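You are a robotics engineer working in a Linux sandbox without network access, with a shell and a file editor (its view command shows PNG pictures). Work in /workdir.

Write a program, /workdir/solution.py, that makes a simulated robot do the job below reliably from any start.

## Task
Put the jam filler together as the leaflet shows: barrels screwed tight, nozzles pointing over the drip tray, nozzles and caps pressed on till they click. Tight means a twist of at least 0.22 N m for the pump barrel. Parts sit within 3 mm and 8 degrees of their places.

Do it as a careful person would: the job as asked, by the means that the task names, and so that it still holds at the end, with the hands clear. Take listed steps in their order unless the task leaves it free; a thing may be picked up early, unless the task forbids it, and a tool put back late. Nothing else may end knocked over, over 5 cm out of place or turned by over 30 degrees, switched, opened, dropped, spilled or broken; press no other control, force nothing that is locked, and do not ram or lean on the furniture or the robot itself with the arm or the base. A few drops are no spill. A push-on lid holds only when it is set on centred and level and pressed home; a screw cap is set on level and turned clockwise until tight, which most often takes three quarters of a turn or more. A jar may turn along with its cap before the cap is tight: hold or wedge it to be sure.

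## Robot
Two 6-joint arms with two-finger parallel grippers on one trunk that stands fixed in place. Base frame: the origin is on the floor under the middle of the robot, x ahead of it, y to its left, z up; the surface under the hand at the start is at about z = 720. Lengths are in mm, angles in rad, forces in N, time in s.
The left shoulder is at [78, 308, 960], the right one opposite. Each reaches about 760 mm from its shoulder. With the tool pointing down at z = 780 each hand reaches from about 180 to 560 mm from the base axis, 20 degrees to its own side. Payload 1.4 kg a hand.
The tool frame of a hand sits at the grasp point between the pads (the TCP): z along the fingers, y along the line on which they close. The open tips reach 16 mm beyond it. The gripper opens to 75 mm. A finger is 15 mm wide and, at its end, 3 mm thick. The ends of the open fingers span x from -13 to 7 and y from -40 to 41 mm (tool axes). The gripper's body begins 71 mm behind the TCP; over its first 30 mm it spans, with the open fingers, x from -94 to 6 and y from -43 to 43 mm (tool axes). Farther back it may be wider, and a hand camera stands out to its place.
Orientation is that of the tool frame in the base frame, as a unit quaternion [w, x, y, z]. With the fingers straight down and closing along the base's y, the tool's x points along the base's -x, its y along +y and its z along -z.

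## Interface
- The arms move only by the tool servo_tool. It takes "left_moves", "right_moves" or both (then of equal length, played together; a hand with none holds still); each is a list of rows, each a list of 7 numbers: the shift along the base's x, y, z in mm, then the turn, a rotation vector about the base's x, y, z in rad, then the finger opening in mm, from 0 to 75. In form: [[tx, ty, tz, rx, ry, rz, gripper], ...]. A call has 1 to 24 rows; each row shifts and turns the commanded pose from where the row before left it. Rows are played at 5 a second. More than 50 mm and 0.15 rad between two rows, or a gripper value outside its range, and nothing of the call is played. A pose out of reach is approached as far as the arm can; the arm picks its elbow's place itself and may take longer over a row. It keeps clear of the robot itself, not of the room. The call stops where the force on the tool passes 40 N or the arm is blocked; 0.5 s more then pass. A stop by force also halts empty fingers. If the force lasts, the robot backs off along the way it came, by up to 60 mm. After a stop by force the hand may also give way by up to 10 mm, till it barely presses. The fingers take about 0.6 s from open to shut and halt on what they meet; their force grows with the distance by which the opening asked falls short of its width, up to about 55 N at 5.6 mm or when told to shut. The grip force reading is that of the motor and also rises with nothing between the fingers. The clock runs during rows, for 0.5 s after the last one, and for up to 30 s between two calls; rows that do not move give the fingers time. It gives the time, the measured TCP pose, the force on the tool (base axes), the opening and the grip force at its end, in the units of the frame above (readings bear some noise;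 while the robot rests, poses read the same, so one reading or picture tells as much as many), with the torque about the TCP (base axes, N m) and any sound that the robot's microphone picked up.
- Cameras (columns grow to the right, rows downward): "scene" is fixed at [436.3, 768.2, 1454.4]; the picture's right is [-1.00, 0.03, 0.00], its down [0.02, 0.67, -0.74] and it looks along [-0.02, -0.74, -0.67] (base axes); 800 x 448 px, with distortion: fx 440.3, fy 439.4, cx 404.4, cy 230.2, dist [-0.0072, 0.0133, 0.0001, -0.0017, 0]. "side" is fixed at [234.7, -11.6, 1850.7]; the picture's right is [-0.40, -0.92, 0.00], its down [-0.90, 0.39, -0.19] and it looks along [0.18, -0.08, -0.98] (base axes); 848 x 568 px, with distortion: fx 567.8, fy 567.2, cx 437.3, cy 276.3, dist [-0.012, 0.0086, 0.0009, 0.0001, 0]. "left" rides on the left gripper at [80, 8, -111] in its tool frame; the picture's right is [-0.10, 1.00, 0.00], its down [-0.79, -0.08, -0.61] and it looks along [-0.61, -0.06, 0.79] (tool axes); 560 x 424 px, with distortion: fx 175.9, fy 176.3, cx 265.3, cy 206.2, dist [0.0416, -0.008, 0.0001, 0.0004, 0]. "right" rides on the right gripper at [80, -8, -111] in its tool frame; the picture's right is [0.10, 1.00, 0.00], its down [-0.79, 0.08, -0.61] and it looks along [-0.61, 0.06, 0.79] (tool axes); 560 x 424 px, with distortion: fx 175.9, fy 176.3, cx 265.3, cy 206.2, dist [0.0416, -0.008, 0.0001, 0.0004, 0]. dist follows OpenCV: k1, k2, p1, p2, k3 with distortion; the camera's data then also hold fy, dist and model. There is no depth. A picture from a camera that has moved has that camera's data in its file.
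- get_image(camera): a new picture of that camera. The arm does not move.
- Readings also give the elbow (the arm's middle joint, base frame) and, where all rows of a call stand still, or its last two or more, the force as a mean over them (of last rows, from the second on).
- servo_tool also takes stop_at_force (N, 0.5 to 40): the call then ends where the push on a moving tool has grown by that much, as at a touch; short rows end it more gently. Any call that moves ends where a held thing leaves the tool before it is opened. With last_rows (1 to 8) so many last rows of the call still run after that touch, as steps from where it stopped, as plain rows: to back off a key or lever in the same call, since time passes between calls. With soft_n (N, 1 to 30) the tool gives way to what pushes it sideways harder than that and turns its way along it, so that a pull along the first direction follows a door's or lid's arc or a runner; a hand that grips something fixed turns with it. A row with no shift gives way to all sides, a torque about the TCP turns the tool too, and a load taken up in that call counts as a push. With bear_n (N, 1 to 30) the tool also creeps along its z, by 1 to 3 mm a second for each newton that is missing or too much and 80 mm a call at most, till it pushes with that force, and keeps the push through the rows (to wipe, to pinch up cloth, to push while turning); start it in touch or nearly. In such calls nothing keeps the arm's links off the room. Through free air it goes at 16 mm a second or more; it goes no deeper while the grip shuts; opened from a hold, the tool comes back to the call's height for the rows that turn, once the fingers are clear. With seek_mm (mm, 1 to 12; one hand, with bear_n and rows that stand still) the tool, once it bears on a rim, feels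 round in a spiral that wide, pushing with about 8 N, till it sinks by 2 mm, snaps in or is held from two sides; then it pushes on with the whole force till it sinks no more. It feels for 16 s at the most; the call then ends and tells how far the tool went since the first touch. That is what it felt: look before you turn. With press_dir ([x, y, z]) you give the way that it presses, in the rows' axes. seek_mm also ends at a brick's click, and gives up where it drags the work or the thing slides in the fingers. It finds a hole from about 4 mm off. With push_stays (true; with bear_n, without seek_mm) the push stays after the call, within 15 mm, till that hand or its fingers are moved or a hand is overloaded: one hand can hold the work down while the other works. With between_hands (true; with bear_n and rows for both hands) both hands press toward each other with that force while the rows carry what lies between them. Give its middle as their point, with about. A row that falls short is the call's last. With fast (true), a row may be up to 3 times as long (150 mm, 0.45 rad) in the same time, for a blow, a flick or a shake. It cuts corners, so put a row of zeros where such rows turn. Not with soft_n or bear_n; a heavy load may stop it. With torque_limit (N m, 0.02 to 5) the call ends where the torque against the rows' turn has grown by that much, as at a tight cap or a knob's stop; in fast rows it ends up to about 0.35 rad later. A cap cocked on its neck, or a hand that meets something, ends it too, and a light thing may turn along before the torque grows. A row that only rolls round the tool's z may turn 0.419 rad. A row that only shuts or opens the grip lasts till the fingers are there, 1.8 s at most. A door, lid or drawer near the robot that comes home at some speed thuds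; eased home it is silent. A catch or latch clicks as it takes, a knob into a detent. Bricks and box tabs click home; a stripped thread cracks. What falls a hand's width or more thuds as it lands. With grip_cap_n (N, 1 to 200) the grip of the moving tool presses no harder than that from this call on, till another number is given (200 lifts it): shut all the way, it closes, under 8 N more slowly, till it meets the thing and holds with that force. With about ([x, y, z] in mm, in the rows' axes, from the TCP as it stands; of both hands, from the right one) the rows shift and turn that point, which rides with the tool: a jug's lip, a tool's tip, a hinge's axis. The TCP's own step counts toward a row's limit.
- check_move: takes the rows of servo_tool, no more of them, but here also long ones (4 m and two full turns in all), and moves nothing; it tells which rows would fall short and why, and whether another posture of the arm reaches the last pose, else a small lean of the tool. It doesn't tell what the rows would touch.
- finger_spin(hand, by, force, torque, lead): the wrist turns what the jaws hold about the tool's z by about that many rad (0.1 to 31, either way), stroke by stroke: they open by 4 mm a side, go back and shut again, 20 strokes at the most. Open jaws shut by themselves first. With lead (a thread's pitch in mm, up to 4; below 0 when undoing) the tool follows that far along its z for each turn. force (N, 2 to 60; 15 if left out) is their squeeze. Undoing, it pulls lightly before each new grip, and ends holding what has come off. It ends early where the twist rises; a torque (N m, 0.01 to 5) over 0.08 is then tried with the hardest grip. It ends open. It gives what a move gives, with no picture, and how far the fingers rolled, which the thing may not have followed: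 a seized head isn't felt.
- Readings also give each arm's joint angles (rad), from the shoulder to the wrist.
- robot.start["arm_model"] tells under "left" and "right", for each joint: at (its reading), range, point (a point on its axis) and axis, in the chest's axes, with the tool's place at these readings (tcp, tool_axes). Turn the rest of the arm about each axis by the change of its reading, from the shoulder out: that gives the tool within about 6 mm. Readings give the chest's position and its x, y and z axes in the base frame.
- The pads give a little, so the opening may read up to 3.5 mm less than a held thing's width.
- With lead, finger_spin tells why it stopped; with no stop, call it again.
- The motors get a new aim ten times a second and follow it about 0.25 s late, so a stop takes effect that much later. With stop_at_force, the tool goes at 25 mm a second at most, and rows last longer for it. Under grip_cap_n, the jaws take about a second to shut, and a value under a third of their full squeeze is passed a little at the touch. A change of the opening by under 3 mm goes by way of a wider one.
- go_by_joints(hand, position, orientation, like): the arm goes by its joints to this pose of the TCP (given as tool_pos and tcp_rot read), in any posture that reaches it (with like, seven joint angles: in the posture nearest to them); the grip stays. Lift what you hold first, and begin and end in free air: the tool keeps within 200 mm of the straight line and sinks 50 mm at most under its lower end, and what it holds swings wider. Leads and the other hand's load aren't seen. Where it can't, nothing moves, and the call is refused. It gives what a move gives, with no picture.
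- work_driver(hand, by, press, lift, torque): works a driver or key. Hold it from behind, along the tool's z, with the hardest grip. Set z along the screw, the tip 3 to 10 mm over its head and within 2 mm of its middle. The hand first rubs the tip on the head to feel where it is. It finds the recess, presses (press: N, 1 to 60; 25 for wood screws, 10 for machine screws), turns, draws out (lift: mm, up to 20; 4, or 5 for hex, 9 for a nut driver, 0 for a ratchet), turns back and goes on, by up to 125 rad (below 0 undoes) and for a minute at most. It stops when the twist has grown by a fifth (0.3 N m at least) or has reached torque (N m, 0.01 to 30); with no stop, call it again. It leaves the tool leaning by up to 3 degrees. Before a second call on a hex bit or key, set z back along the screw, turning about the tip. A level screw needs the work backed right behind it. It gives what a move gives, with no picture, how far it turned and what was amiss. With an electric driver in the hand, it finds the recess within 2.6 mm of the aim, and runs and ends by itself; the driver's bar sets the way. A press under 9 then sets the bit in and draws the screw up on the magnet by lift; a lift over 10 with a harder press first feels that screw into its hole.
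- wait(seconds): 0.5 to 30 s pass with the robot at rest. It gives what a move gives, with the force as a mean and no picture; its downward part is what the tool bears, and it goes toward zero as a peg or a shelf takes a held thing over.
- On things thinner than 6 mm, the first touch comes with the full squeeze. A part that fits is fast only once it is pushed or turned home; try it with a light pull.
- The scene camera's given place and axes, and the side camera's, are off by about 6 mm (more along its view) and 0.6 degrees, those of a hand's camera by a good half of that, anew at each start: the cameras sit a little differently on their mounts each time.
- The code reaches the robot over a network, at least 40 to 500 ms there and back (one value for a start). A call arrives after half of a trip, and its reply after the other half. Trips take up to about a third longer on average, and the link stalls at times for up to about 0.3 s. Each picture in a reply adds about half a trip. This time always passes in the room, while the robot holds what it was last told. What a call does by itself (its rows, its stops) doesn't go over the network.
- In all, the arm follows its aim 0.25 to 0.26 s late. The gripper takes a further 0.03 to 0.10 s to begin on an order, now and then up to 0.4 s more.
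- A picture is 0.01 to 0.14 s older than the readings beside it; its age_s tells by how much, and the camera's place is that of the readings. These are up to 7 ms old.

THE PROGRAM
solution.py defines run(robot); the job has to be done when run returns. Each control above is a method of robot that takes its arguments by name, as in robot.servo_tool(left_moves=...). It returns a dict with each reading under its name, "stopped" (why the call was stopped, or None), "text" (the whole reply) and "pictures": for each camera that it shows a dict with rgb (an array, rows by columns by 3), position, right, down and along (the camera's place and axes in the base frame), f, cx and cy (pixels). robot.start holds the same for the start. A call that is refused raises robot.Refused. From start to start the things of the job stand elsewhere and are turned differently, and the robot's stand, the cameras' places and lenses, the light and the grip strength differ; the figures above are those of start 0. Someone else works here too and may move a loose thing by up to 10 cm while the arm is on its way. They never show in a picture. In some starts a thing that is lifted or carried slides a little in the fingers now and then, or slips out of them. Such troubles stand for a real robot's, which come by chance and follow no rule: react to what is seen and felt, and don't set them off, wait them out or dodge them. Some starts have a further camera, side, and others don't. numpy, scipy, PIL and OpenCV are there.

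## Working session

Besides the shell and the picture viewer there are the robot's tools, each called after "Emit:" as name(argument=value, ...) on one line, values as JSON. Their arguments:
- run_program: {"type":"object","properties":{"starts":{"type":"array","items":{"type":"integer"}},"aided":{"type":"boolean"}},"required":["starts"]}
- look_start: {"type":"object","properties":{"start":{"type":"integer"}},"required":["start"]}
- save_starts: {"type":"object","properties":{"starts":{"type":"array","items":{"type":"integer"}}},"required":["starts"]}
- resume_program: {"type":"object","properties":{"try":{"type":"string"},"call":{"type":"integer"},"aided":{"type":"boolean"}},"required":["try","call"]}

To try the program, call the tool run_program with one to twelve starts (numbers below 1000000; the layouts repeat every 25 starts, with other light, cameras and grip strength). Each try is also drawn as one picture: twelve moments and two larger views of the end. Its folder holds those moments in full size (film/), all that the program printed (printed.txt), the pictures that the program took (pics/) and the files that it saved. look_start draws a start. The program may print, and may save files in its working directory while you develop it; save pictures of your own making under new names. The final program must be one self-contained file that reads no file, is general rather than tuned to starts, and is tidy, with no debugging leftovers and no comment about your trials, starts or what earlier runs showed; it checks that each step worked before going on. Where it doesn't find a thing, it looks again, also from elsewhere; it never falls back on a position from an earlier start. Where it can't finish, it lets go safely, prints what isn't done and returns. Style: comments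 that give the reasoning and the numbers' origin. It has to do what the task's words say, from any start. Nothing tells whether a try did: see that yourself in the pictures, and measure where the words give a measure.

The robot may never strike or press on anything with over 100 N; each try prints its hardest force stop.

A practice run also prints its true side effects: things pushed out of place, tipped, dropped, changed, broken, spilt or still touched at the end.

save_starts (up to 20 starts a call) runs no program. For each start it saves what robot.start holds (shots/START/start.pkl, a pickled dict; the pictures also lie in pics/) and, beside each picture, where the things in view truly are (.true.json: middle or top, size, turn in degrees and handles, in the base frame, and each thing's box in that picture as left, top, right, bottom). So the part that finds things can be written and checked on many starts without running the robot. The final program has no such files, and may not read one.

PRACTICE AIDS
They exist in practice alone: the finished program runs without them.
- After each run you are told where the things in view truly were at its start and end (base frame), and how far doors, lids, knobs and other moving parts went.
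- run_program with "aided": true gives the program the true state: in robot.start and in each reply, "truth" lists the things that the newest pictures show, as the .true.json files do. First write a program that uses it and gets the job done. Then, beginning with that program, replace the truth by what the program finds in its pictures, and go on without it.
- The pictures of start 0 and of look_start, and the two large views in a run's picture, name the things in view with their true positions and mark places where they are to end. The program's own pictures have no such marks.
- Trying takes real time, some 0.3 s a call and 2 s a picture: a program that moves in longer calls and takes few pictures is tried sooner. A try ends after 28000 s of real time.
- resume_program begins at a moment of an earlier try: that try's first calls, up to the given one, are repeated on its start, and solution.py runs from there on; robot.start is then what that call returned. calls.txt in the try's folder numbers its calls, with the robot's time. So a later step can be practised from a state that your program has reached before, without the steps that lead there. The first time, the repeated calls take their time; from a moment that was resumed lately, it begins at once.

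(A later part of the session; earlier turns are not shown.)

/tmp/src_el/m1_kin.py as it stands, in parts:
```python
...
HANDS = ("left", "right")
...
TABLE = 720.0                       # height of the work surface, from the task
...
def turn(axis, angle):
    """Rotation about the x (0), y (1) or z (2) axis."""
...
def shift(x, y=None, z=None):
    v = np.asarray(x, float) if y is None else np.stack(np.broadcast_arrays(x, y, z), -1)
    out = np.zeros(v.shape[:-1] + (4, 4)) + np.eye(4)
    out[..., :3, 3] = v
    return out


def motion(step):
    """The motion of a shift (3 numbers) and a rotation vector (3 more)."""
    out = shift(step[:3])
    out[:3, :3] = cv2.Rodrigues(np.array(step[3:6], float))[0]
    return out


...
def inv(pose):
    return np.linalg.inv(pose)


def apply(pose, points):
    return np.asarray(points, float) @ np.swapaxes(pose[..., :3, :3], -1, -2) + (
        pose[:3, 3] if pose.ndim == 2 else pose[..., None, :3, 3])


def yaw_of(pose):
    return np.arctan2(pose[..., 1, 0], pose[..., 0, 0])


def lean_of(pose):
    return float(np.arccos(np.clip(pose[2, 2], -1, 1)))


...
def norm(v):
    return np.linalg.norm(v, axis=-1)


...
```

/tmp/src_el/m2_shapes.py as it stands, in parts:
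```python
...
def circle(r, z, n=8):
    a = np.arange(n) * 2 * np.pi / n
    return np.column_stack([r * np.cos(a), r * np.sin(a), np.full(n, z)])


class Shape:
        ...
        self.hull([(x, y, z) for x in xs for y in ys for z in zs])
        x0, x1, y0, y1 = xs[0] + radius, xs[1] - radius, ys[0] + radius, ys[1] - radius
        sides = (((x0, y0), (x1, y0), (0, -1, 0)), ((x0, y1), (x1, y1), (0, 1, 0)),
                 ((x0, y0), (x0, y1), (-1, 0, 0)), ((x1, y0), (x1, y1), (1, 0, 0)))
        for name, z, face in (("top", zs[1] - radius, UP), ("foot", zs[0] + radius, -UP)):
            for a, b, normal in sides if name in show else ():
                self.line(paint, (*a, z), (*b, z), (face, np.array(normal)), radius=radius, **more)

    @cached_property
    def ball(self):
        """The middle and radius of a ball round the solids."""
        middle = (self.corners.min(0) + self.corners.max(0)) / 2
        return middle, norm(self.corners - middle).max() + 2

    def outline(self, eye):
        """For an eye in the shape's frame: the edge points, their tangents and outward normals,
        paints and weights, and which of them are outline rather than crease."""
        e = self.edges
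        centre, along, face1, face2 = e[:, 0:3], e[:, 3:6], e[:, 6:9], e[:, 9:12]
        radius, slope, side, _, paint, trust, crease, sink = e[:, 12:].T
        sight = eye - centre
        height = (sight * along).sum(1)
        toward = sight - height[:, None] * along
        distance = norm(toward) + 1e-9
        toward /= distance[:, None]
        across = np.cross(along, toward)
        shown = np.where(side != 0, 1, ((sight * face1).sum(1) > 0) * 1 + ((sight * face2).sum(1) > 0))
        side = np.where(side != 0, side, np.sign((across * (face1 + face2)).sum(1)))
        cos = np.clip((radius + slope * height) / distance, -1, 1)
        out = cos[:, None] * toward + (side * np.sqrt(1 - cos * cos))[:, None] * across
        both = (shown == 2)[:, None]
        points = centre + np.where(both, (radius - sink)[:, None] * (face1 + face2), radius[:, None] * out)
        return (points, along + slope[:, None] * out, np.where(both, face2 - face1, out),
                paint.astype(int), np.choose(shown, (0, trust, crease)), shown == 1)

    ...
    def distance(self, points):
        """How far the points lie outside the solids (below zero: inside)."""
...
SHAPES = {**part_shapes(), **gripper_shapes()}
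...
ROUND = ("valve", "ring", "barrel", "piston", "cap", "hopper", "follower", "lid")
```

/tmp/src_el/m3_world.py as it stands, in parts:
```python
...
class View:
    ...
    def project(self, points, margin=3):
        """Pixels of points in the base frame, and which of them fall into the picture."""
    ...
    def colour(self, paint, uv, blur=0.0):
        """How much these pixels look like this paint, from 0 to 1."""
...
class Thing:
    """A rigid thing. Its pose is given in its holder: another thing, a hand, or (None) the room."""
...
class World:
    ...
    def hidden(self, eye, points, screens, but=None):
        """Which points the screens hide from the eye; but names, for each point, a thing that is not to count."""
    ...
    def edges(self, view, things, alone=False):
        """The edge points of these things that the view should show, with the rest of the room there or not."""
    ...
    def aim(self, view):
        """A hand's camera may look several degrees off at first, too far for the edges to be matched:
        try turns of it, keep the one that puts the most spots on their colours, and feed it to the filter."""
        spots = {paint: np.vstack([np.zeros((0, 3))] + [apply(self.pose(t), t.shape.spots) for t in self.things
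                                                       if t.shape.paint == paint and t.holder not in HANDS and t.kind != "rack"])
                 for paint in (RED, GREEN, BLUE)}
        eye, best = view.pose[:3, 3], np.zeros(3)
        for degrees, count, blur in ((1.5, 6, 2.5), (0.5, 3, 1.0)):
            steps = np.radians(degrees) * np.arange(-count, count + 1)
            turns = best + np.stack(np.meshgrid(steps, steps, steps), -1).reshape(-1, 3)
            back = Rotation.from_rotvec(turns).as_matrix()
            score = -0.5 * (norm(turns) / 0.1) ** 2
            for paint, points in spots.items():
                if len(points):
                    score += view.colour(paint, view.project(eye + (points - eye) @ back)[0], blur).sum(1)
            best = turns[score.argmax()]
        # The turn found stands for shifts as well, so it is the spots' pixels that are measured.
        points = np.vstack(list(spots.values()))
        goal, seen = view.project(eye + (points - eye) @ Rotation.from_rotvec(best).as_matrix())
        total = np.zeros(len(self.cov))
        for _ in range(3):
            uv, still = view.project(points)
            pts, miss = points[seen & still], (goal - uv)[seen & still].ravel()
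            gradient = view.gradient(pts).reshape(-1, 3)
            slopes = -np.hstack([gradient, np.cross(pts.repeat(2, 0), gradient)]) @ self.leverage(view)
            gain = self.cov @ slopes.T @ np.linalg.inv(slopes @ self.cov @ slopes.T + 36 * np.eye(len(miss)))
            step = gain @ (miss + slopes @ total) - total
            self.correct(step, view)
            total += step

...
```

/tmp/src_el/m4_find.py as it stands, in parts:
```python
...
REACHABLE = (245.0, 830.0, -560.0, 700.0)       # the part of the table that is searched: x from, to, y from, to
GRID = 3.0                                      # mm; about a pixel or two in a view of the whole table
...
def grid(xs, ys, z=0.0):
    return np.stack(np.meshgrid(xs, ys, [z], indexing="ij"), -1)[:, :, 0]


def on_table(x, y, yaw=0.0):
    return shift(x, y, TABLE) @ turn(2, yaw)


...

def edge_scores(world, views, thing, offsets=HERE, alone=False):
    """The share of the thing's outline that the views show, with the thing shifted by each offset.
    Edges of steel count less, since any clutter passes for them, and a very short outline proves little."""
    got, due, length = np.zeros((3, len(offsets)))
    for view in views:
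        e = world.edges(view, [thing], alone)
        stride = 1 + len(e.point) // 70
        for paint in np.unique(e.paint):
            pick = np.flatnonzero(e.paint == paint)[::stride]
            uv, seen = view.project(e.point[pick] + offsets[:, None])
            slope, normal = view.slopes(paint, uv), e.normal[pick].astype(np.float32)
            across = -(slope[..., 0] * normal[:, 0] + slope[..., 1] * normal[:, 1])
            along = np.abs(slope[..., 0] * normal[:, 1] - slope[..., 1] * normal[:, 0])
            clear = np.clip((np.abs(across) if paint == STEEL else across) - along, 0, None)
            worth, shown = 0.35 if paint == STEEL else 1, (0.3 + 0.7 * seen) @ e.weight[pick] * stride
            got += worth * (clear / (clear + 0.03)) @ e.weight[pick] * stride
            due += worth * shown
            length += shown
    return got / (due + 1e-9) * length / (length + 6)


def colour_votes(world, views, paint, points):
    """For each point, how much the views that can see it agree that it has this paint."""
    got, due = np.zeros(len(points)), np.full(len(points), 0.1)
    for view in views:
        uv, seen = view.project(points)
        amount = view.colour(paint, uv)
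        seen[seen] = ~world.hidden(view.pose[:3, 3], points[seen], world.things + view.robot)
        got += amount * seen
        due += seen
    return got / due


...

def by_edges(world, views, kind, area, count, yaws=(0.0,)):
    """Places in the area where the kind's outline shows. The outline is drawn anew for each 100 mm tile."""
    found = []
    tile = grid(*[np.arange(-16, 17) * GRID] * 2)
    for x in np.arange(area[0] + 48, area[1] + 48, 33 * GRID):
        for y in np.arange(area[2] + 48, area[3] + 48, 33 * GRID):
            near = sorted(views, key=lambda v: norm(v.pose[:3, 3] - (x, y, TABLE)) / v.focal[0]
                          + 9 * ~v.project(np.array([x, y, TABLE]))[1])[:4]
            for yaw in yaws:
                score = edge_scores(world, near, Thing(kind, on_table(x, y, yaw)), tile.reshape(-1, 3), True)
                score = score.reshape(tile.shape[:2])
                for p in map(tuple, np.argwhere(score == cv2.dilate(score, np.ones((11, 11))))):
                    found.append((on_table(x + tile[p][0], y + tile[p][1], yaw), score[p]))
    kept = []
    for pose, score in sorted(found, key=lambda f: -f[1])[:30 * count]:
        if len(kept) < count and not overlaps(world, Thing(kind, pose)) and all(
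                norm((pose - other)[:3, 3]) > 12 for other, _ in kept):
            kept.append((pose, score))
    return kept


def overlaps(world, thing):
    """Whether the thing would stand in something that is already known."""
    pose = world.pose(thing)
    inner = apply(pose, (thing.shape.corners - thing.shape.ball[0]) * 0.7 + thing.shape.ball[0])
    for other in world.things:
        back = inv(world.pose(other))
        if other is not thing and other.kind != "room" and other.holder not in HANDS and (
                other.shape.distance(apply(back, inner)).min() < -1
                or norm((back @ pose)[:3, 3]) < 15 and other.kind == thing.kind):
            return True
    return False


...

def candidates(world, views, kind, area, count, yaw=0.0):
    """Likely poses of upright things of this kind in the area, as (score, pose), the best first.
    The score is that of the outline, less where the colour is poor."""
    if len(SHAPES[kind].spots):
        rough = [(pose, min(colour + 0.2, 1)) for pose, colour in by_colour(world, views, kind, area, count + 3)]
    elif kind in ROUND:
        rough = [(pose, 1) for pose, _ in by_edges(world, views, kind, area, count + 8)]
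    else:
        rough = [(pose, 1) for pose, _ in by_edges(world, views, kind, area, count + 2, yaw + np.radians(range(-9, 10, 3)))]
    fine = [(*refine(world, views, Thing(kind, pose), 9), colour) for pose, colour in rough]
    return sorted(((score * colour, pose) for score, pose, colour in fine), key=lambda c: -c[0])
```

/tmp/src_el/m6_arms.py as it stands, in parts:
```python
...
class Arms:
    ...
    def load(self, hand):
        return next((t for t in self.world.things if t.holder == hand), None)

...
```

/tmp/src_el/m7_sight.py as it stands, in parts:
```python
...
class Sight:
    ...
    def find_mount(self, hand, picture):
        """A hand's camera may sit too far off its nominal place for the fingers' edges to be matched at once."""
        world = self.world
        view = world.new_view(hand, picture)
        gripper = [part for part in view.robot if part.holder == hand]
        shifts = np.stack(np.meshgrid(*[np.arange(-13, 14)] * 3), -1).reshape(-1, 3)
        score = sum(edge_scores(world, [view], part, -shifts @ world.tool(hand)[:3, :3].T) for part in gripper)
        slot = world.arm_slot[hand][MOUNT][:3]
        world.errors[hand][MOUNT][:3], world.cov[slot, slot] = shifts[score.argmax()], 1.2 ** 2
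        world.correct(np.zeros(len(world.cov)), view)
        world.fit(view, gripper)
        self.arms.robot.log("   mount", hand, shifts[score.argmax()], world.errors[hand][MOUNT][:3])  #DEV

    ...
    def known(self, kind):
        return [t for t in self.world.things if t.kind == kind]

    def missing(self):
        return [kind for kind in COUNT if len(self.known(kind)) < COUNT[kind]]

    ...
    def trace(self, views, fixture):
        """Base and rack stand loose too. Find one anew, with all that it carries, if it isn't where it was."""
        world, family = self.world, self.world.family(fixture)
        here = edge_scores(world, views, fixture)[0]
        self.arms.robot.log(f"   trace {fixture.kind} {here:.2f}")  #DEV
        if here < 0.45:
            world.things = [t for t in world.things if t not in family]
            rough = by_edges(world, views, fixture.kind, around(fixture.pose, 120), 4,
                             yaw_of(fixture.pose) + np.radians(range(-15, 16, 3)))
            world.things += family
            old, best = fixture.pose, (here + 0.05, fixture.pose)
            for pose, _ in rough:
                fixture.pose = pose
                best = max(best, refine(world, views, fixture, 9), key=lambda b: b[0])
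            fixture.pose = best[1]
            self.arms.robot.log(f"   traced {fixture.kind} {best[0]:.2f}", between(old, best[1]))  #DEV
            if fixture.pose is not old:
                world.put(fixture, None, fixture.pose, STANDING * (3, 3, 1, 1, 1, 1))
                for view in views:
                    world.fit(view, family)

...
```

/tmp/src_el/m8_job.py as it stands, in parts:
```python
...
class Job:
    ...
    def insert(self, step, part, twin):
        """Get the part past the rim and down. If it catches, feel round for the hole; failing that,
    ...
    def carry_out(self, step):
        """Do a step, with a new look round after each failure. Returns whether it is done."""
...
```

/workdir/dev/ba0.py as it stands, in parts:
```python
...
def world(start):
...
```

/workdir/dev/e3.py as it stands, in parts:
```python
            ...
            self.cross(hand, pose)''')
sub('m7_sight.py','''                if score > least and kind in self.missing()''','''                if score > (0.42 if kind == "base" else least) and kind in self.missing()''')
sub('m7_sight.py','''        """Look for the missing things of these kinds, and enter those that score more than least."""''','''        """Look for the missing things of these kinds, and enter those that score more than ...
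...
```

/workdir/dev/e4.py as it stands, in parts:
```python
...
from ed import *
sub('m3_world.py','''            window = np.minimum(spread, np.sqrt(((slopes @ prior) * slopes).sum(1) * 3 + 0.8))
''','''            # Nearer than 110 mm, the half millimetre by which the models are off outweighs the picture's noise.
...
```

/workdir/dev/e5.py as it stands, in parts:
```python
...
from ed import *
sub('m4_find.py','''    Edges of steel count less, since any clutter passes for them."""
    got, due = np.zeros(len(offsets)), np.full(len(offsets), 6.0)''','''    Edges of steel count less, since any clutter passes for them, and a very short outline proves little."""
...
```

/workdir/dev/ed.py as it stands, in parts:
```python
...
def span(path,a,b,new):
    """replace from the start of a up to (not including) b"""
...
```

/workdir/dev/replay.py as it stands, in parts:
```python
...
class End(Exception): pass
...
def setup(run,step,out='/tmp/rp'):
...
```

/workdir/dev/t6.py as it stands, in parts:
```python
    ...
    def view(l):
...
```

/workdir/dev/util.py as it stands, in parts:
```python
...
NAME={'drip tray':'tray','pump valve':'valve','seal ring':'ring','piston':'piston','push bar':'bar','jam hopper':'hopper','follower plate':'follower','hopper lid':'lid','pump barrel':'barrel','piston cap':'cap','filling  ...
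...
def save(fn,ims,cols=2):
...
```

```bash
cd /workdir; grep -v "   \. " runs/024_start163/log.txt | awk '$1>=318 && $1<=640' | grep -v "home\|vantage\|by hand\|brought\|stroke\|aimed" | cut -c1-190 | head -70
```

```text
339   tight t613 off[ 0.5 -0.3] z51.7 lean[0.2 0.3] part 68/0.68 filler 0.75/350 L0   | d[-2.1  3.4] z53 tilt0
339 == cp 8
339 ### 8 barrel right tilt 25 cost 0.5 at [289.1 206.1 720.3]
344   LOW barrel part 69/0.00 filler 0.00/0 L0 refined 0.09 [-21.    4.5] 
344 TROUBLE the barrel isn't where it was [([340.0, 137.0, 755.0], [720.0, 790.0], 0), ([465.0, -40.0, 808.0], [773.0, 843.0], 0)]
357    trace base 0.54
357    trace rack 0.55
357    socket barrel 107/0.20 
357    find barrel 0.42 [467.  497.5] 
357 ### 8 barrel left tilt 35 cost 0.9 at [464.2 495.6 720. ]
359    no match left
359   LOW barrel part 0/0.00 filler 0.00/0 L9 refined 0.32 [18.   4.5] 
359 TROUBLE the barrel isn't where it was [([340.0, 137.0, 755.0], [720.0, 790.0], 0), ([465.0, -40.0, 808.0], [773.0, 843.0], 0)]
370    trace base 0.56
370    trace rack 0.49
370    socket barrel 51/0.15 
370    find barrel 0.40 [342.5 136. ] d[-2.5  1. ] z0 tilt0
370 ### 8 barrel right tilt 15 cost 0.5 at [342.4 135.3 720. ]
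387    SLID barrel 57/0.53>58/0.66 [ 0.7 -0.2 -4.9  0.4 -2.6  0. ] d[1.  4.2] z94 tilt1
396   pushed t734 off[-2.9 -1.4] z63.8 lean[0.3 0.2] part 57/0.65 filler 0.76/298 L0 F[0.2, 0.3, 12.3] w40.0  | d[1.2 4.1] z62 tilt0
397   sought t751 off[-3.3 -2.9] z64.0 lean[2.3 0.6] part 57/0.65 filler 0.76/298 L0 F[-5.8, 4.3, 0.4] w39.9  | d[0.4 5.5] z62 tilt0
399   rested t752 off[-1.1 -0.8] z64.3 lean[-2.2 -0.7] part 59/0.54 filler 0.78/288 L0 F[-4.6, 2.8, 1.8] w39.9  | d[0.4 4.5] z62 tilt0
403 TROUBLE the right hand met something [([471.0, -163.0, 818.0], [783.0, 853.0], 0), ([466.0, -43.0, 808.0], [773.0, 843.0], 0)]
405    stop stopped in row 1 (right hand): the force on the tool changed by as much as was asked; the 
417    trace base 0.52
417    trace rack 0.58
417    socket barrel 92/0.76 d[-2.2  3. ] z62 tilt0
417 ### screw right tilt 0 from 88 to -50
494   tight t952 off[-0.2 -0. ] z51.7 lean[ 0.1 -0.2] part 62/0.57 filler 0.71/281 L0   | d[-1.7  2.8] z53 tilt0
494 == cp 9
494 ### 9 piston left tilt 25 cost 1.4 at [555.7 181.1 720.3]
520   pushed t997 off[1.2 0.4] z115.9 lean[-0.3 -0. ] part 56/0.82 filler 0.75/309 L0 F[2.7, -1.9, -0.3] w12.4  | d[-3.2  3.3] z116 tilt1
522   lowered t1001 off[0.9 0.1] z68.6 lean[-0.4  0. ] part 56/0.82 filler 0.75/309 L0 F[0.2, 0.2, 0.9] w12.4  | d[-1.8  2.6] z69 tilt1
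524   rested t1002 off[-0.3  1. ] z67.5 lean[-0.1 -0.1] part 20/0.80 filler 0.76/328 L0 F[2.7, -3.0, 1.9] w12.4  | d[-1.8  3. ] z67 tilt1
528   left 30/0.28 t1006 off[0.3 0.4] z68.3 lean[0.2 0.2] part 30/0.66 filler 0.74/366 L0   | d[-2.7  3.3] z67 tilt0
530   left 29/0.32 t1009 off[0.2 0.6] z68.4 lean[0.1 0.3] part 29/0.72 filler 0.75/346 L0   | d[-2.6  3. ] z67 tilt0
530 TROUBLE the piston doesn't sit in its place [([621.0, -186.0, 769.0], [720.0, 818.0], 0), ([466.0, -43.0, 836.0], [787.0, 885.0], 0)]
544    trace base 0.58
544    trace rack 0.56
544    socket piston 53/0.39 d[-2.5  3.2] z67 tilt0
544    socket piston 58/0.07 
560    trace base 0.57
560    trace rack 0.62
560    socket piston 99/0.41 d[-2.5  3.2] z67 tilt0
560    socket piston 86/0.07 
560 ### 9 piston right tilt 30 cost 1.5 at [ 622.2 -189.1  719.7]
583 TROUBLE the right hand met something [([465.0, -47.0, 913.0], [863.0, 962.0], 1), ([469.0, -35.0, 837.0], [785.0, 889.0], 13)]
596    trace base 0.56
596    trace rack 0.59
596    socket piston 61/0.12 d[-0.9  9.6] z66 tilt10
596    socket piston 54/0.08 
612    trace base 0.56
612    trace rack 0.61
612    socket piston 107/0.15 d[-0.9  9.7] z66 tilt10
612    socket piston 100/0.07 
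616 TROUBLE the right hand met something [([466.0, -47.0, 913.0], [864.0, 962.0], 1), ([471.0, -35.0, 837.0], [785.0, 889.0], 14)]
629    trace base 0.57
629    trace rack 0.59
629    socket piston 58/0.11 d[-0.5  9.4] z66 tilt10
629    socket piston 57/0.08 
```

```bash
cd /workdir/dev; export OMP_NUM_THREADS=1 OPENBLAS_NUM_THREADS=1; cat /tmp/e0 /tmp/e1 | tail -n 5; pgrep -f t39
cat > t40.py <<'E'
from rig import *
np.set_printoptions(precision=2)
O=pickle.load(open('/tmp/el0.pkl','rb'))+pickle.load(open('/tmp/el1.pkl','rb')); print(len(O),len({o[0] for o in O}))
q=np.array([o[3] for o in O]); d=np.array([o[5] for o in O]); P=np.array([o[6] for o in O]); lv=np.array([o[4] for o in O])
pitch=P[:,1:4].sum(1)
for a,b in ((0,.5),(.5,.55),(.55,.6),(.6,.65),(.65,.7),(.7,.8),(.8,1),(1,1.5),(1.5,3)):
    m=(q[:,2]>=a)&(q[:,2]<b)
    if m.any(): print(a,b,m.sum(),'levels',np.bincount(lv[m],minlength=10)[[0,1,2,3,4,9]],'pitch mrad',np.percentile(pitch[m]*1e3,(2,25,50,75,98)).round(),'dz',np.percentile(d[m,2],(2,50,98)).round(1))
for o in O:
    if o[3][2]<.62 and (o[4]>0 or abs(o[6][1:4].sum())>.012): print(o[0][-3:],o[1],o[2][0],o[3][1:4],'L',o[4],'play',(o[6][1:4]*1e3).round(),'dq',o[7][[1,3,4]],o[8],o[9][:2])
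E
python t40.py | head -60
```

```text
4181
4182
709 6
0.55 0.6 1 levels [1 0 0 0 0 0] pitch mrad [-1. -1. -1. -1. -1.] dz [0.2 0.2 0.2]
0.6 0.65 7 levels [7 0 0 0 0 0] pitch mrad [-0.  2.  3.  4.  6.] dz [-2.2 -0.7  1.2]
0.65 0.7 12 levels [12  0  0  0  0  0] pitch mrad [0. 1. 3. 3. 4.] dz [-2.2 -0.5  0. ]
0.7 0.8 95 levels [94  1  0  0  0  0] pitch mrad [-5. -1.  2.  3.  6.] dz [-2.6 -0.5  1.2]
0.8 1 228 levels [227   1   0   0   0   0] pitch mrad [-3. -0.  2.  3.  9.] dz [-3.8 -0.9  2.5]
1 1.5 172 levels [169   3   0   0   0   0] pitch mrad [-4. -2. -1.  2. 10.] dz [-3.4 -0.4  1.7]
1.5 3 194 levels [192   0   0   0   0   2] pitch mrad [-7. -2. -1.  2.  6.] dz [-2.3 -0.1  2.5]
```

```bash
cd /workdir/dev; export OMP_NUM_THREADS=1 OPENBLAS_NUM_THREADS=1
cat > e6.py <<'E'
import sys; sys.path.insert(0,'/workdir/dev'); from ed import *
# ---- shapes
sub('m2_shapes.py','''    def outline(self, eye):''','''    @cached_property
    def core(self):
        """The middle of what is painted, or else of the whole."""
        return self.spots.mean(0) if len(self.spots) else self.ball[0]

    def outline(self, eye):''')
# ---- finding
sub('m4_find.py','''def on_table(x, y, yaw=0.0):
    return shift(x, y, TABLE) @ turn(2, yaw)
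''','''def cube(reach, step):
    return np.stack(np.meshgrid(*[np.arange(-reach, reach + step / 2, step)] * 3), -1).reshape(-1, 3)


def on_table(x, y, yaw=0.0):
    return shift(x, y, TABLE) @ turn(2, yaw)


def laid(kind, attitude):
    """The pose of a thing turned like that, with its middle over the origin and its lowest point at height 0."""
    shape, pose = SHAPES[kind], shift(-attitude[:3, 3]) @ attitude
    return shift(*-apply(pose, shape.ball[0])[:2], -apply(pose, shape.corners)[:, 2].min()) @ pose
''')
sub('m4_find.py','''def edge_scores(world,''','''def best_views(world, views, point, count):
    """The views that show this point largest."""
    def coarseness(view):
        eye = view.pose[:3, 3]
        shown = view.project(point)[1] and not world.hidden(eye, point[None], world.things + view.robot)[0]
        return norm(eye - point) / view.focal[0] + 9 * (not shown)

    return sorted(views, key=coarseness)[:count]


def edge_scores(world,''')
sub('m4_find.py','''def colour_votes(world, views, paint, points):
    """For each point, how much the views that can see it agree that it has this paint."""
    got, due = np.zeros(len(points)), np.full(len(points), 0.1)''','''def colour_votes(world, views, paint, points, against=0.1):
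    """For each point, how much the views that can see it agree that it has this paint, with so many votes against."""
    got, due = np.zeros(len(points)), np.full(len(points), against)''')
span('m4_find.py','def by_edges(','def overlaps(','''def by_edges(world, views, kind, area, count, attitudes=(np.eye(4),)):
    """Places in the area where the kind's outline shows. The outline is drawn anew for each 100 mm tile."""
    found = []
    tile = grid(*[np.arange(-16, 17) * GRID] * 2)
    for x in np.arange(area[0] + 48, area[1] + 48, 33 * GRID):
        for y in np.arange(area[2] + 48, area[3] + 48, 33 * GRID):
            near = sorted(views, key=lambda v: norm(v.pose[:3, 3] - (x, y, TABLE)) / v.focal[0]
                          + 9 * ~v.project(np.array([x, y, TABLE]))[1])[:4]
            for pose in on_table(x, y) @ attitudes:
                score = edge_scores(world, near, Thing(kind, pose), tile.reshape(-1, 3), True).reshape(tile.shape[:2])
                for p in map(tuple, np.argwhere(score == cv2.dilate(score, np.ones((11, 11))))):
                    found.append((shift(tile[p]) @ pose, score[p]))
    kept, middle = [], SHAPES[kind].ball[0]
    for pose, score in sorted(found, key=lambda f: -f[1])[:30 * count * len(attitudes)]:
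        if len(kept) < count and all(norm(apply(pose - other, middle)) > 12 for other, _ in kept) and not overlaps(
                world, Thing(kind, pose)):
            kept.append((pose, score))
    return kept


''')
sub('m4_find.py','''        rough = [(pose, 1) for pose, _ in by_edges(world, views, kind, area, count + 2, yaw + np.radians(range(-9, 10, 3)))]''',
'''        rough = [(pose, 1) for pose, _ in by_edges(world, views, kind, area, count + 2, turn(2, np.radians(range(-9, 10, 3))))]''')
sub('m4_find.py','def candidates(world, views, kind, area, count, yaw=0.0):','def candidates(world, views, kind, area, count):')
open('/workdir/src/m4_find.py','a').write('''

# ---- things that have fallen, and may lie any way on anything

def blobs(world, views, kind, count):
    """Points in space, up to the filler's height, that have the kind's paint and belong to nothing known."""
    shape = SHAPES[kind]
    points = np.stack(np.mgrid[REACHABLE[0]:REACHABLE[1]:5, REACHABLE[2]:REACHABLE[3]:5, TABLE + 3:TABLE + 175:6], -1)
    points = points.reshape(-1, 3)
    points = points[sum(view.colour(shape.paint, view.project(points)[0]) for view in views) > 1]
    for thing in world.things:
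        points = points[thing.shape.distance(apply(inv(world.pose(thing)), points)) > (
            6 if thing.shape.paint == shape.paint else 0)]
    weight = np.clip(colour_votes(world, views, shape.paint, points, 0.7) - 0.4, 0, None) ** 2
    found, size = [], 2 * norm(shape.spots - shape.core).max() + 15
    while weight.any() and len(found) < 3 * count:
        own = weight * (norm(points - points[weight.argmax()]) < size)
        found.append((own.sum(), own @ points / own.sum()))
        weight = weight - own
    return [point for _, point in sorted(found, key=lambda f: -f[0])[:count]]


def support_gap(world, kind, pose):
    """How far a thing floats over whatever is nearest (below zero: how far it reaches into it)."""
    corners = apply(pose, SHAPES[kind].corners)
    return min([corners[:, 2].min() - TABLE] + [t.shape.distance(apply(inv(world.pose(t)), corners)).min()
                                                for t in world.things if t.kind != "room" and t.holder not in HANDS])


def any_way_up(world, views, kind, point):
    """The score and the likeliest pose of a thing with its core near this point. All things that aren't round
    are long in x and come to rest with that about level, so a roll and a yaw will do to begin with."""
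    shape, views = SHAPES[kind], best_views(world, views, point, 3)

    def best_of(poses, offsets, alone=False):
        for pose in poses:
            above = offsets[offsets[:, 2] + apply(pose, shape.corners)[:, 2].min() > TABLE - 2.5]
            if len(above):
                score = edge_scores(world, views, Thing(kind, pose), above, alone)
                yield score.max(), shift(above[score.argmax()]) @ pose

    rolls = np.radians(range(15, 180, 15) if kind in ROUND else range(0, 360, 15))
    attitudes = (turn(2, np.arange(48) * np.pi / 24)[:, None] @ turn(0, rolls)).reshape(-1, 4, 4)
    attitudes = np.vstack([turn(0, [0, np.pi]), attitudes])
    rough = sorted(best_of(shift(point) @ attitudes @ shift(-shape.core), cube(9, 3), True), key=lambda f: -f[0])
    fine = [(0.0, shift(point))]
    for _, pose in rough[:8]:
        for size in (0.09, 0.04):
            spins = [motion(np.r_[0, 0, 0, spin]) for spin in cube(size, size) if kind not in ROUND or abs(spin[2]) < 0.01]
            score, pose = max(best_of(pose @ shift(shape.core) @ spins @ shift(-shape.core), cube(3, 1.5)), key=lambda f: f[0])
        fine.append((score - 0.03 * max(abs(support_gap(world, kind, pose)) - 3, 0), pose))
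    return max(fine, key=lambda f: f[0])


def suspects(world, views, kind):
    """Where a missing thing may be, standing or fallen, as (score, pose), the best first."""
    found = candidates(world, views, kind, REACHABLE, 2)[:3]
    if len(SHAPES[kind].spots):
        points = blobs(world, views, kind, 3)
    else:
        # Both kinds without paint roll on their sides; the barrel's collar makes that a little more than a right angle.
        lying = turn(2, np.arange(24) * np.pi / 12) @ laid(kind, turn(1, 1.6))
        points = [apply(pose, SHAPES[kind].core) for pose, _ in by_edges(world, views, kind, REACHABLE, 5, lying)]
    found += [any_way_up(world, views, kind, point) for point in points]
    return sorted((f for f in found if not overlaps(world, Thing(kind, f[1])) or lean_of(f[1]) > 0), key=lambda f: -f[0])
''')
sub('m7_sight.py','''                             yaw_of(fixture.pose) + np.radians(range(-15, 16, 3)))''','''                             turn(2, yaw_of(fixture.pose) + np.radians(range(-15, 16, 3))))''')
sub('m7_sight.py','''        shifts = np.stack(np.meshgrid(*[np.arange(-13, 14)] * 3), -1).reshape(-1, 3)''','''        shifts = cube(13, 1)''')
sub('m3_world.py','''            steps = np.radians(degrees) * np.arange(-count, count + 1)
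''','''            steps = np.radians(degrees) * np.arange(-count, count + 1)
''')
E
python e6.py
cat > t41.py <<'E'
"""save the state at the end of a recovery survey: python t41.py run:step:call ..."""
from replay import *
rev=Sight.revise
def hook(s,views,sockets):
    rev(s,views,sockets)
    if R.i>=call and len(views)>=nv:
        for v in views: v.maps={}
        s.world.__dict__.pop('last',None)
        pickle.dump((s.world,views,[t for t in R.tap.truth],s.missing()),open(f'/tmp/fl_{run[-3:]}_{R.i}.pkl','wb')); print(run,R.i,len(views),s.missing()); raise End()
Sight.revise=hook
for a in sys.argv[1:]:
    run,step,call,nv=a.split(':'); step=int(step); call=int(call); nv=int(nv); job,R=setup(run,step)
    try: job.carry_out(STEPS[step])
    except (End,Trouble) as e: print(e)
E
for r in 024_start150 024_start165 024_start164 023_start135 024_start151 024_start152 024_start159 024_start166 023_start128; do echo $r $(grep "== cp" ../runs/$r/log.txt | tail -n1); grep "TROUBLE" ../runs/$r/log.txt | tail -n 9 | cut -c1-170 | awk '{k=$3$4$5$6; if(k!=p) print; p=k}' | tail -n 3; done; python t40.py | head -40
```

```text
024_start150 353 == cp 8
367 TROUBLE the barrel slipped out of the fingers [([704.0, -220.0, 743.0], [717.0, 768.0], 93), ([515.0, 10.0, 808.0], [773.0, 843.0], 0)]
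397 TROUBLE the barrel isn't to be seen [([704.0, -220.0, 743.0], [717.0, 768.0], 93), ([515.0, 10.0, 808.0], [773.0, 843.0], 0)]
024_start165 469 == cp 9
500 TROUBLE the piston doesn't sit in its place [([466.0, 159.0, 836.0], [787.0, 885.0], 0), ([592.0, 358.0, 769.0], [720.0, 818.0], 0)]
540 TROUBLE the piston slipped out of the fingers [([466.0, 159.0, 836.0], [787.0, 885.0], 0), ([602.0, 238.0, 731.0], [701.0, 762.0], 99)]
568 TROUBLE the piston isn't to be seen [([466.0, 159.0, 836.0], [787.0, 885.0], 0), ([602.0, 238.0, 731.0], [701.0, 762.0], 99)]
024_start164 692 == cp 13
692 TROUBLE the cap isn't to be seen [([465.0, 209.0, 881.0], [870.0, 892.0], 0), ([383.0, -61.0, 737.0], [722.0, 753.0], 87)]
695 TROUBLE the left hand met something on its way [([465.0, 209.0, 881.0], [870.0, 892.0], 0), ([383.0, -61.0, 737.0], [722.0, 753.0], 87)]
722 TROUBLE the cap isn't to be seen [([465.0, 209.0, 881.0], [870.0, 892.0], 0), ([383.0, -61.0, 737.0], [722.0, 753.0], 87)]
023_start135 194 == cp 6
214 TROUBLE the ring slipped out of the fingers [([514.0, -57.0, 784.0], [767.0, 800.0], 31), ([514.0, 60.0, 769.0], [765.0, 773.0], 0)]
242 TROUBLE the ring isn't to be seen [([514.0, -57.0, 784.0], [767.0, 800.0], 31), ([514.0, 60.0, 769.0], [765.0, 773.0], 0)]
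024_start151 503 == cp 9
690 TROUBLE the piston can't be set in as it is held [([521.0, 6.0, 837.0], [786.0, 889.0], 11), ([197.0, 408.0, 993.0], [960.0, 1025.0], 106)]
726 TROUBLE the piston isn't where it was [([521.0, 6.0, 837.0], [786.0, 889.0], 11), ([359.0, 223.0, 731.0], [705.0, 758.0], 99)]
752 TROUBLE the piston isn't to be seen [([521.0, 6.0, 837.0], [786.0, 889.0], 11), ([359.0, 223.0, 731.0], [705.0, 758.0], 99)]
024_start152 451 == cp 9
836 TROUBLE the piston doesn't go in [([523.0, 65.0, 837.0], [784.0, 890.0], 14), ([505.0, 59.0, 873.0], [828.0, 918.0], 58)]
874 TROUBLE the piston isn't where it was [([521.0, 64.0, 837.0], [785.0, 889.0], 10), ([355.0, -295.0, 731.0], [703.0, 760.0], 99)]
901 TROUBLE the piston isn't to be seen [([521.0, 64.0, 837.0], [785.0, 889.0], 10), ([355.0, -295.0, 731.0], [703.0, 760.0], 99)]
024_start159 511 == cp 9
846 TROUBLE the piston doesn't go in [([466.0, 120.0, 877.0], [828.0, 927.0], 46), ([472.0, 104.0, 837.0], [785.0, 890.0], 13)]
889 TROUBLE the piston isn't where it was [([372.0, 221.0, 731.0], [701.0, 762.0], 99), ([471.0, 105.0, 838.0], [786.0, 890.0], 11)]
916 TROUBLE the piston isn't to be seen [([372.0, 221.0, 731.0], [701.0, 762.0], 99), ([471.0, 105.0, 838.0], [786.0, 890.0], 11)]
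024_start166 507 == cp 9
825 TROUBLE the piston can't be set in as it is held [([309.0, 470.0, 986.0], [956.0, 1015.0], 98), ([473.0, 109.0, 837.0], [785.0, 890.0], 11)]
861 TROUBLE the piston isn't where it was [([413.0, 265.0, 731.0], [701.0, 761.0], 99), ([473.0, 109.0, 837.0], [785.0, 890.0], 11)]
887 TROUBLE the piston isn't to be seen [([413.0, 265.0, 731.0], [701.0, 761.0], 99), ([473.0, 109.0, 837.0], [785.0, 890.0], 11)]
023_start128 658 == cp 16
1023 8
0.5 0.55 2 levels [1 1 0 0 0 0] pitch mrad [ 3.  7. 11. 15. 19.] dz [-4.3 -2.4 -0.5]
0.55 0.6 1 levels [1 0 0 0 0 0] pitch mrad [-1. -1. -1. -1. -1.] dz [0.2 0.2 0.2]
0.6 0.65 7 levels [7 0 0 0 0 0] pitch mrad [-0.  2.  3.  4.  6.] dz [-2.2 -0.7  1.2]
0.65 0.7 14 levels [14  0  0  0  0  0] pitch mrad [-4.  1.  2.  3.  4.] dz [-2.4 -0.5  0.2]
0.7 0.8 115 levels [114   1   0   0   0   0] pitch mrad [-5. -1.  2.  4.  7.] dz [-2.6 -0.6  1.4]
0.8 1 318 levels [314   2   0   0   0   2] pitch mrad [-8. -0.  2.  3.  9.] dz [-3.7 -0.8  1.8]
1 1.5 302 levels [299   3   0   0   0   0] pitch mrad [-4. -2. -0.  2.  9.] dz [-3.3 -0.3  2.1]
1.5 3 264 levels [261   0   1   0   0   2] pitch mrad [-8. -2. -0.  2.  6.] dz [-2.2 -0.1  2.5]
133 255 l [1.09 0.52 1.4 ] L 1 play [-3. 25. -2.] dq [ 0.15 -0.3   0.23] [-3.2, 1.5, 0.3] se
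```

```bash
cd /workdir/dev; export OMP_NUM_THREADS=1 OPENBLAS_NUM_THREADS=1
timeout 560 python t41.py 024_start150:8:367:8 023_start135:6:214:8 024_start164:13:696:8 024_start165:9:541:8 2>&1 | cut -c1-200
```

```text
barrel: the barrel slipped out of the fingers
024_start150 397 10 ['barrel']

ring: the ring slipped out of the fingers
023_start135 242 10 ['ring']

cap: the cap isn't to be seen
cap: the left hand met something on its way
024_start164 722 10 ['cap']
```

```bash
cd /workdir/dev; export OMP_NUM_THREADS=1 OPENBLAS_NUM_THREADS=1
cat > t42.py <<'E'
from rig import *
import glob
for f in sys.argv[1:] or sorted(glob.glob('/tmp/fl_*.pkl')):
    w,views,truth,missing=pickle.load(open(f,'rb'))
    for t in w.things: t.shape=SHAPES[t.kind]
    for kind in missing:
        t0=time.process_time(); S=suspects(w,views,kind); print(f,kind,'%.0fs'%(time.process_time()-t0),[(t['centre'],t['tilt'],t['yaw']) for t in truth if NAME.get(t['name'])==kind])
        for s,p in S[:5]: print('   %.2f'%s,apply(p,SHAPES[kind].ball[0]),'lean %.0f'%np.degrees(lean_of(p)),'dir %.0f'%np.degrees(np.arctan2(p[1,2],p[0,2])),'gap %.1f'%support_gap(w,kind,p))
E
timeout 570 python t42.py
```

```text
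/tmp/fl_135_242.pkl ring 48s [([514.0, -57.0, 784.0], 31, 95.0), ([514.0, 60.0, 769.0], 0, 50.0)]
   0.76 [509.9 -56.6 785.1] lean 30 dir 90 gap 4.4
   0.42 [345.   74.5 749.2] lean 92 dir 175 gap -6.3
   0.00 [386.5 596.9 776.3] lean 0 dir 0 gap 52.3
/tmp/fl_150_397.pkl barrel 126s [([704.0, -220.0, 743.0], 93, 25.0), ([515.0, 10.0, 808.0], 0, -74.0)]
   0.55 [386.  584.5 747.2] lean 105 dir 165 gap -2.0
   0.53 [441.5 583.  748.7] lean 85 dir -3 gap 2.4
   0.53 [455.  538.  742.7] lean 95 dir 2 gap -1.2
   0.45 [449.  625.  751.7] lean 110 dir 150 gap 0.1
   0.43 [381.5 535.  750.2] lean 112 dir 168 gap -2.4
/tmp/fl_164_722.pkl cap 40s [([465.0, 209.0, 881.0], 0, -51.0), ([383.0, -61.0, 737.0], 87, -165.0)]
   0.36 [361.6 138.9 781.5] lean 87 dir -175 gap 1.5
   0.36 [361.7 104.3 747.2] lean 63 dir 82 gap -1.4
   0.24 [364.4 159.6 764.5] lean 97 dir 165 gap 4.2
```

```bash
cd /workdir/dev; export OMP_NUM_THREADS=1 OPENBLAS_NUM_THREADS=1
cat >> util.py <<'E'
def crop(w,v,point,thing=None,half=40,k=3):
    uv,ok=v.project(np.array(point,float)); im=np.clip(v.rgb*(135/np.median(v.rgb)),0,255).astype(np.uint8)
    if not ok: return np.zeros((2*half*k,2*half*k,3),np.uint8)
    c=uv.astype(int); im=np.pad(im,((half,half),(half,half),(0,0)))[c[1]:c[1]+2*half,c[0]:c[0]+2*half]
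    im=cv2.resize(im,None,fx=k,fy=k,interpolation=cv2.INTER_CUBIC)
    if thing is not None:
        e=w.edges(v,[thing])
        for p in e.uv: cv2.circle(im,tuple(((p-c+half+.5)*k*8-4).astype(int)),7,(255,255,0),-1,cv2.LINE_AA,3)
    return im
E
python - <<'E'
from rig import *
ims=[]
for f,kind,p in (('/tmp/fl_150_397.pkl','barrel',(701,-221,743)),('/tmp/fl_164_722.pkl','cap',(383,-63,737)),('/tmp/fl_150_397.pkl','barrel',(440,570,743))):
    w,views,truth,missing=pickle.load(open(f,'rb'))
    for t in w.things: t.shape=SHAPES[t.kind]
    p=np.array(p,float); V=best_views(w,views,p,6)
    s,T=any_way_up(w,views,kind,p); print(s,apply(T,SHAPES[kind].ball[0]),T[:3,2],[(t.kind,w.pose(t)[:3,3]) for t in w.things if norm(w.pose(t)[:3,3]-p)<70])
    ims+=[crop(w,v,p,Thing(kind,T) if i%2==0 else None) for i,v in enumerate(V)]
save('/tmp/a.png',ims,6)
E
```

```text
0.3512477720176387 [ 699.5 -216.5  746. ] [ 0.3 -0.9 -0.1] []
0.37855242347856266 [383.  -66.2 737. ] [-0.1  1.  -0.2] [('follower', array([370.2, -81. , 720.8]))]
0.4965158506037024 [447.5 580.5 752. ] [-0.9  0.3 -0.3] []
```

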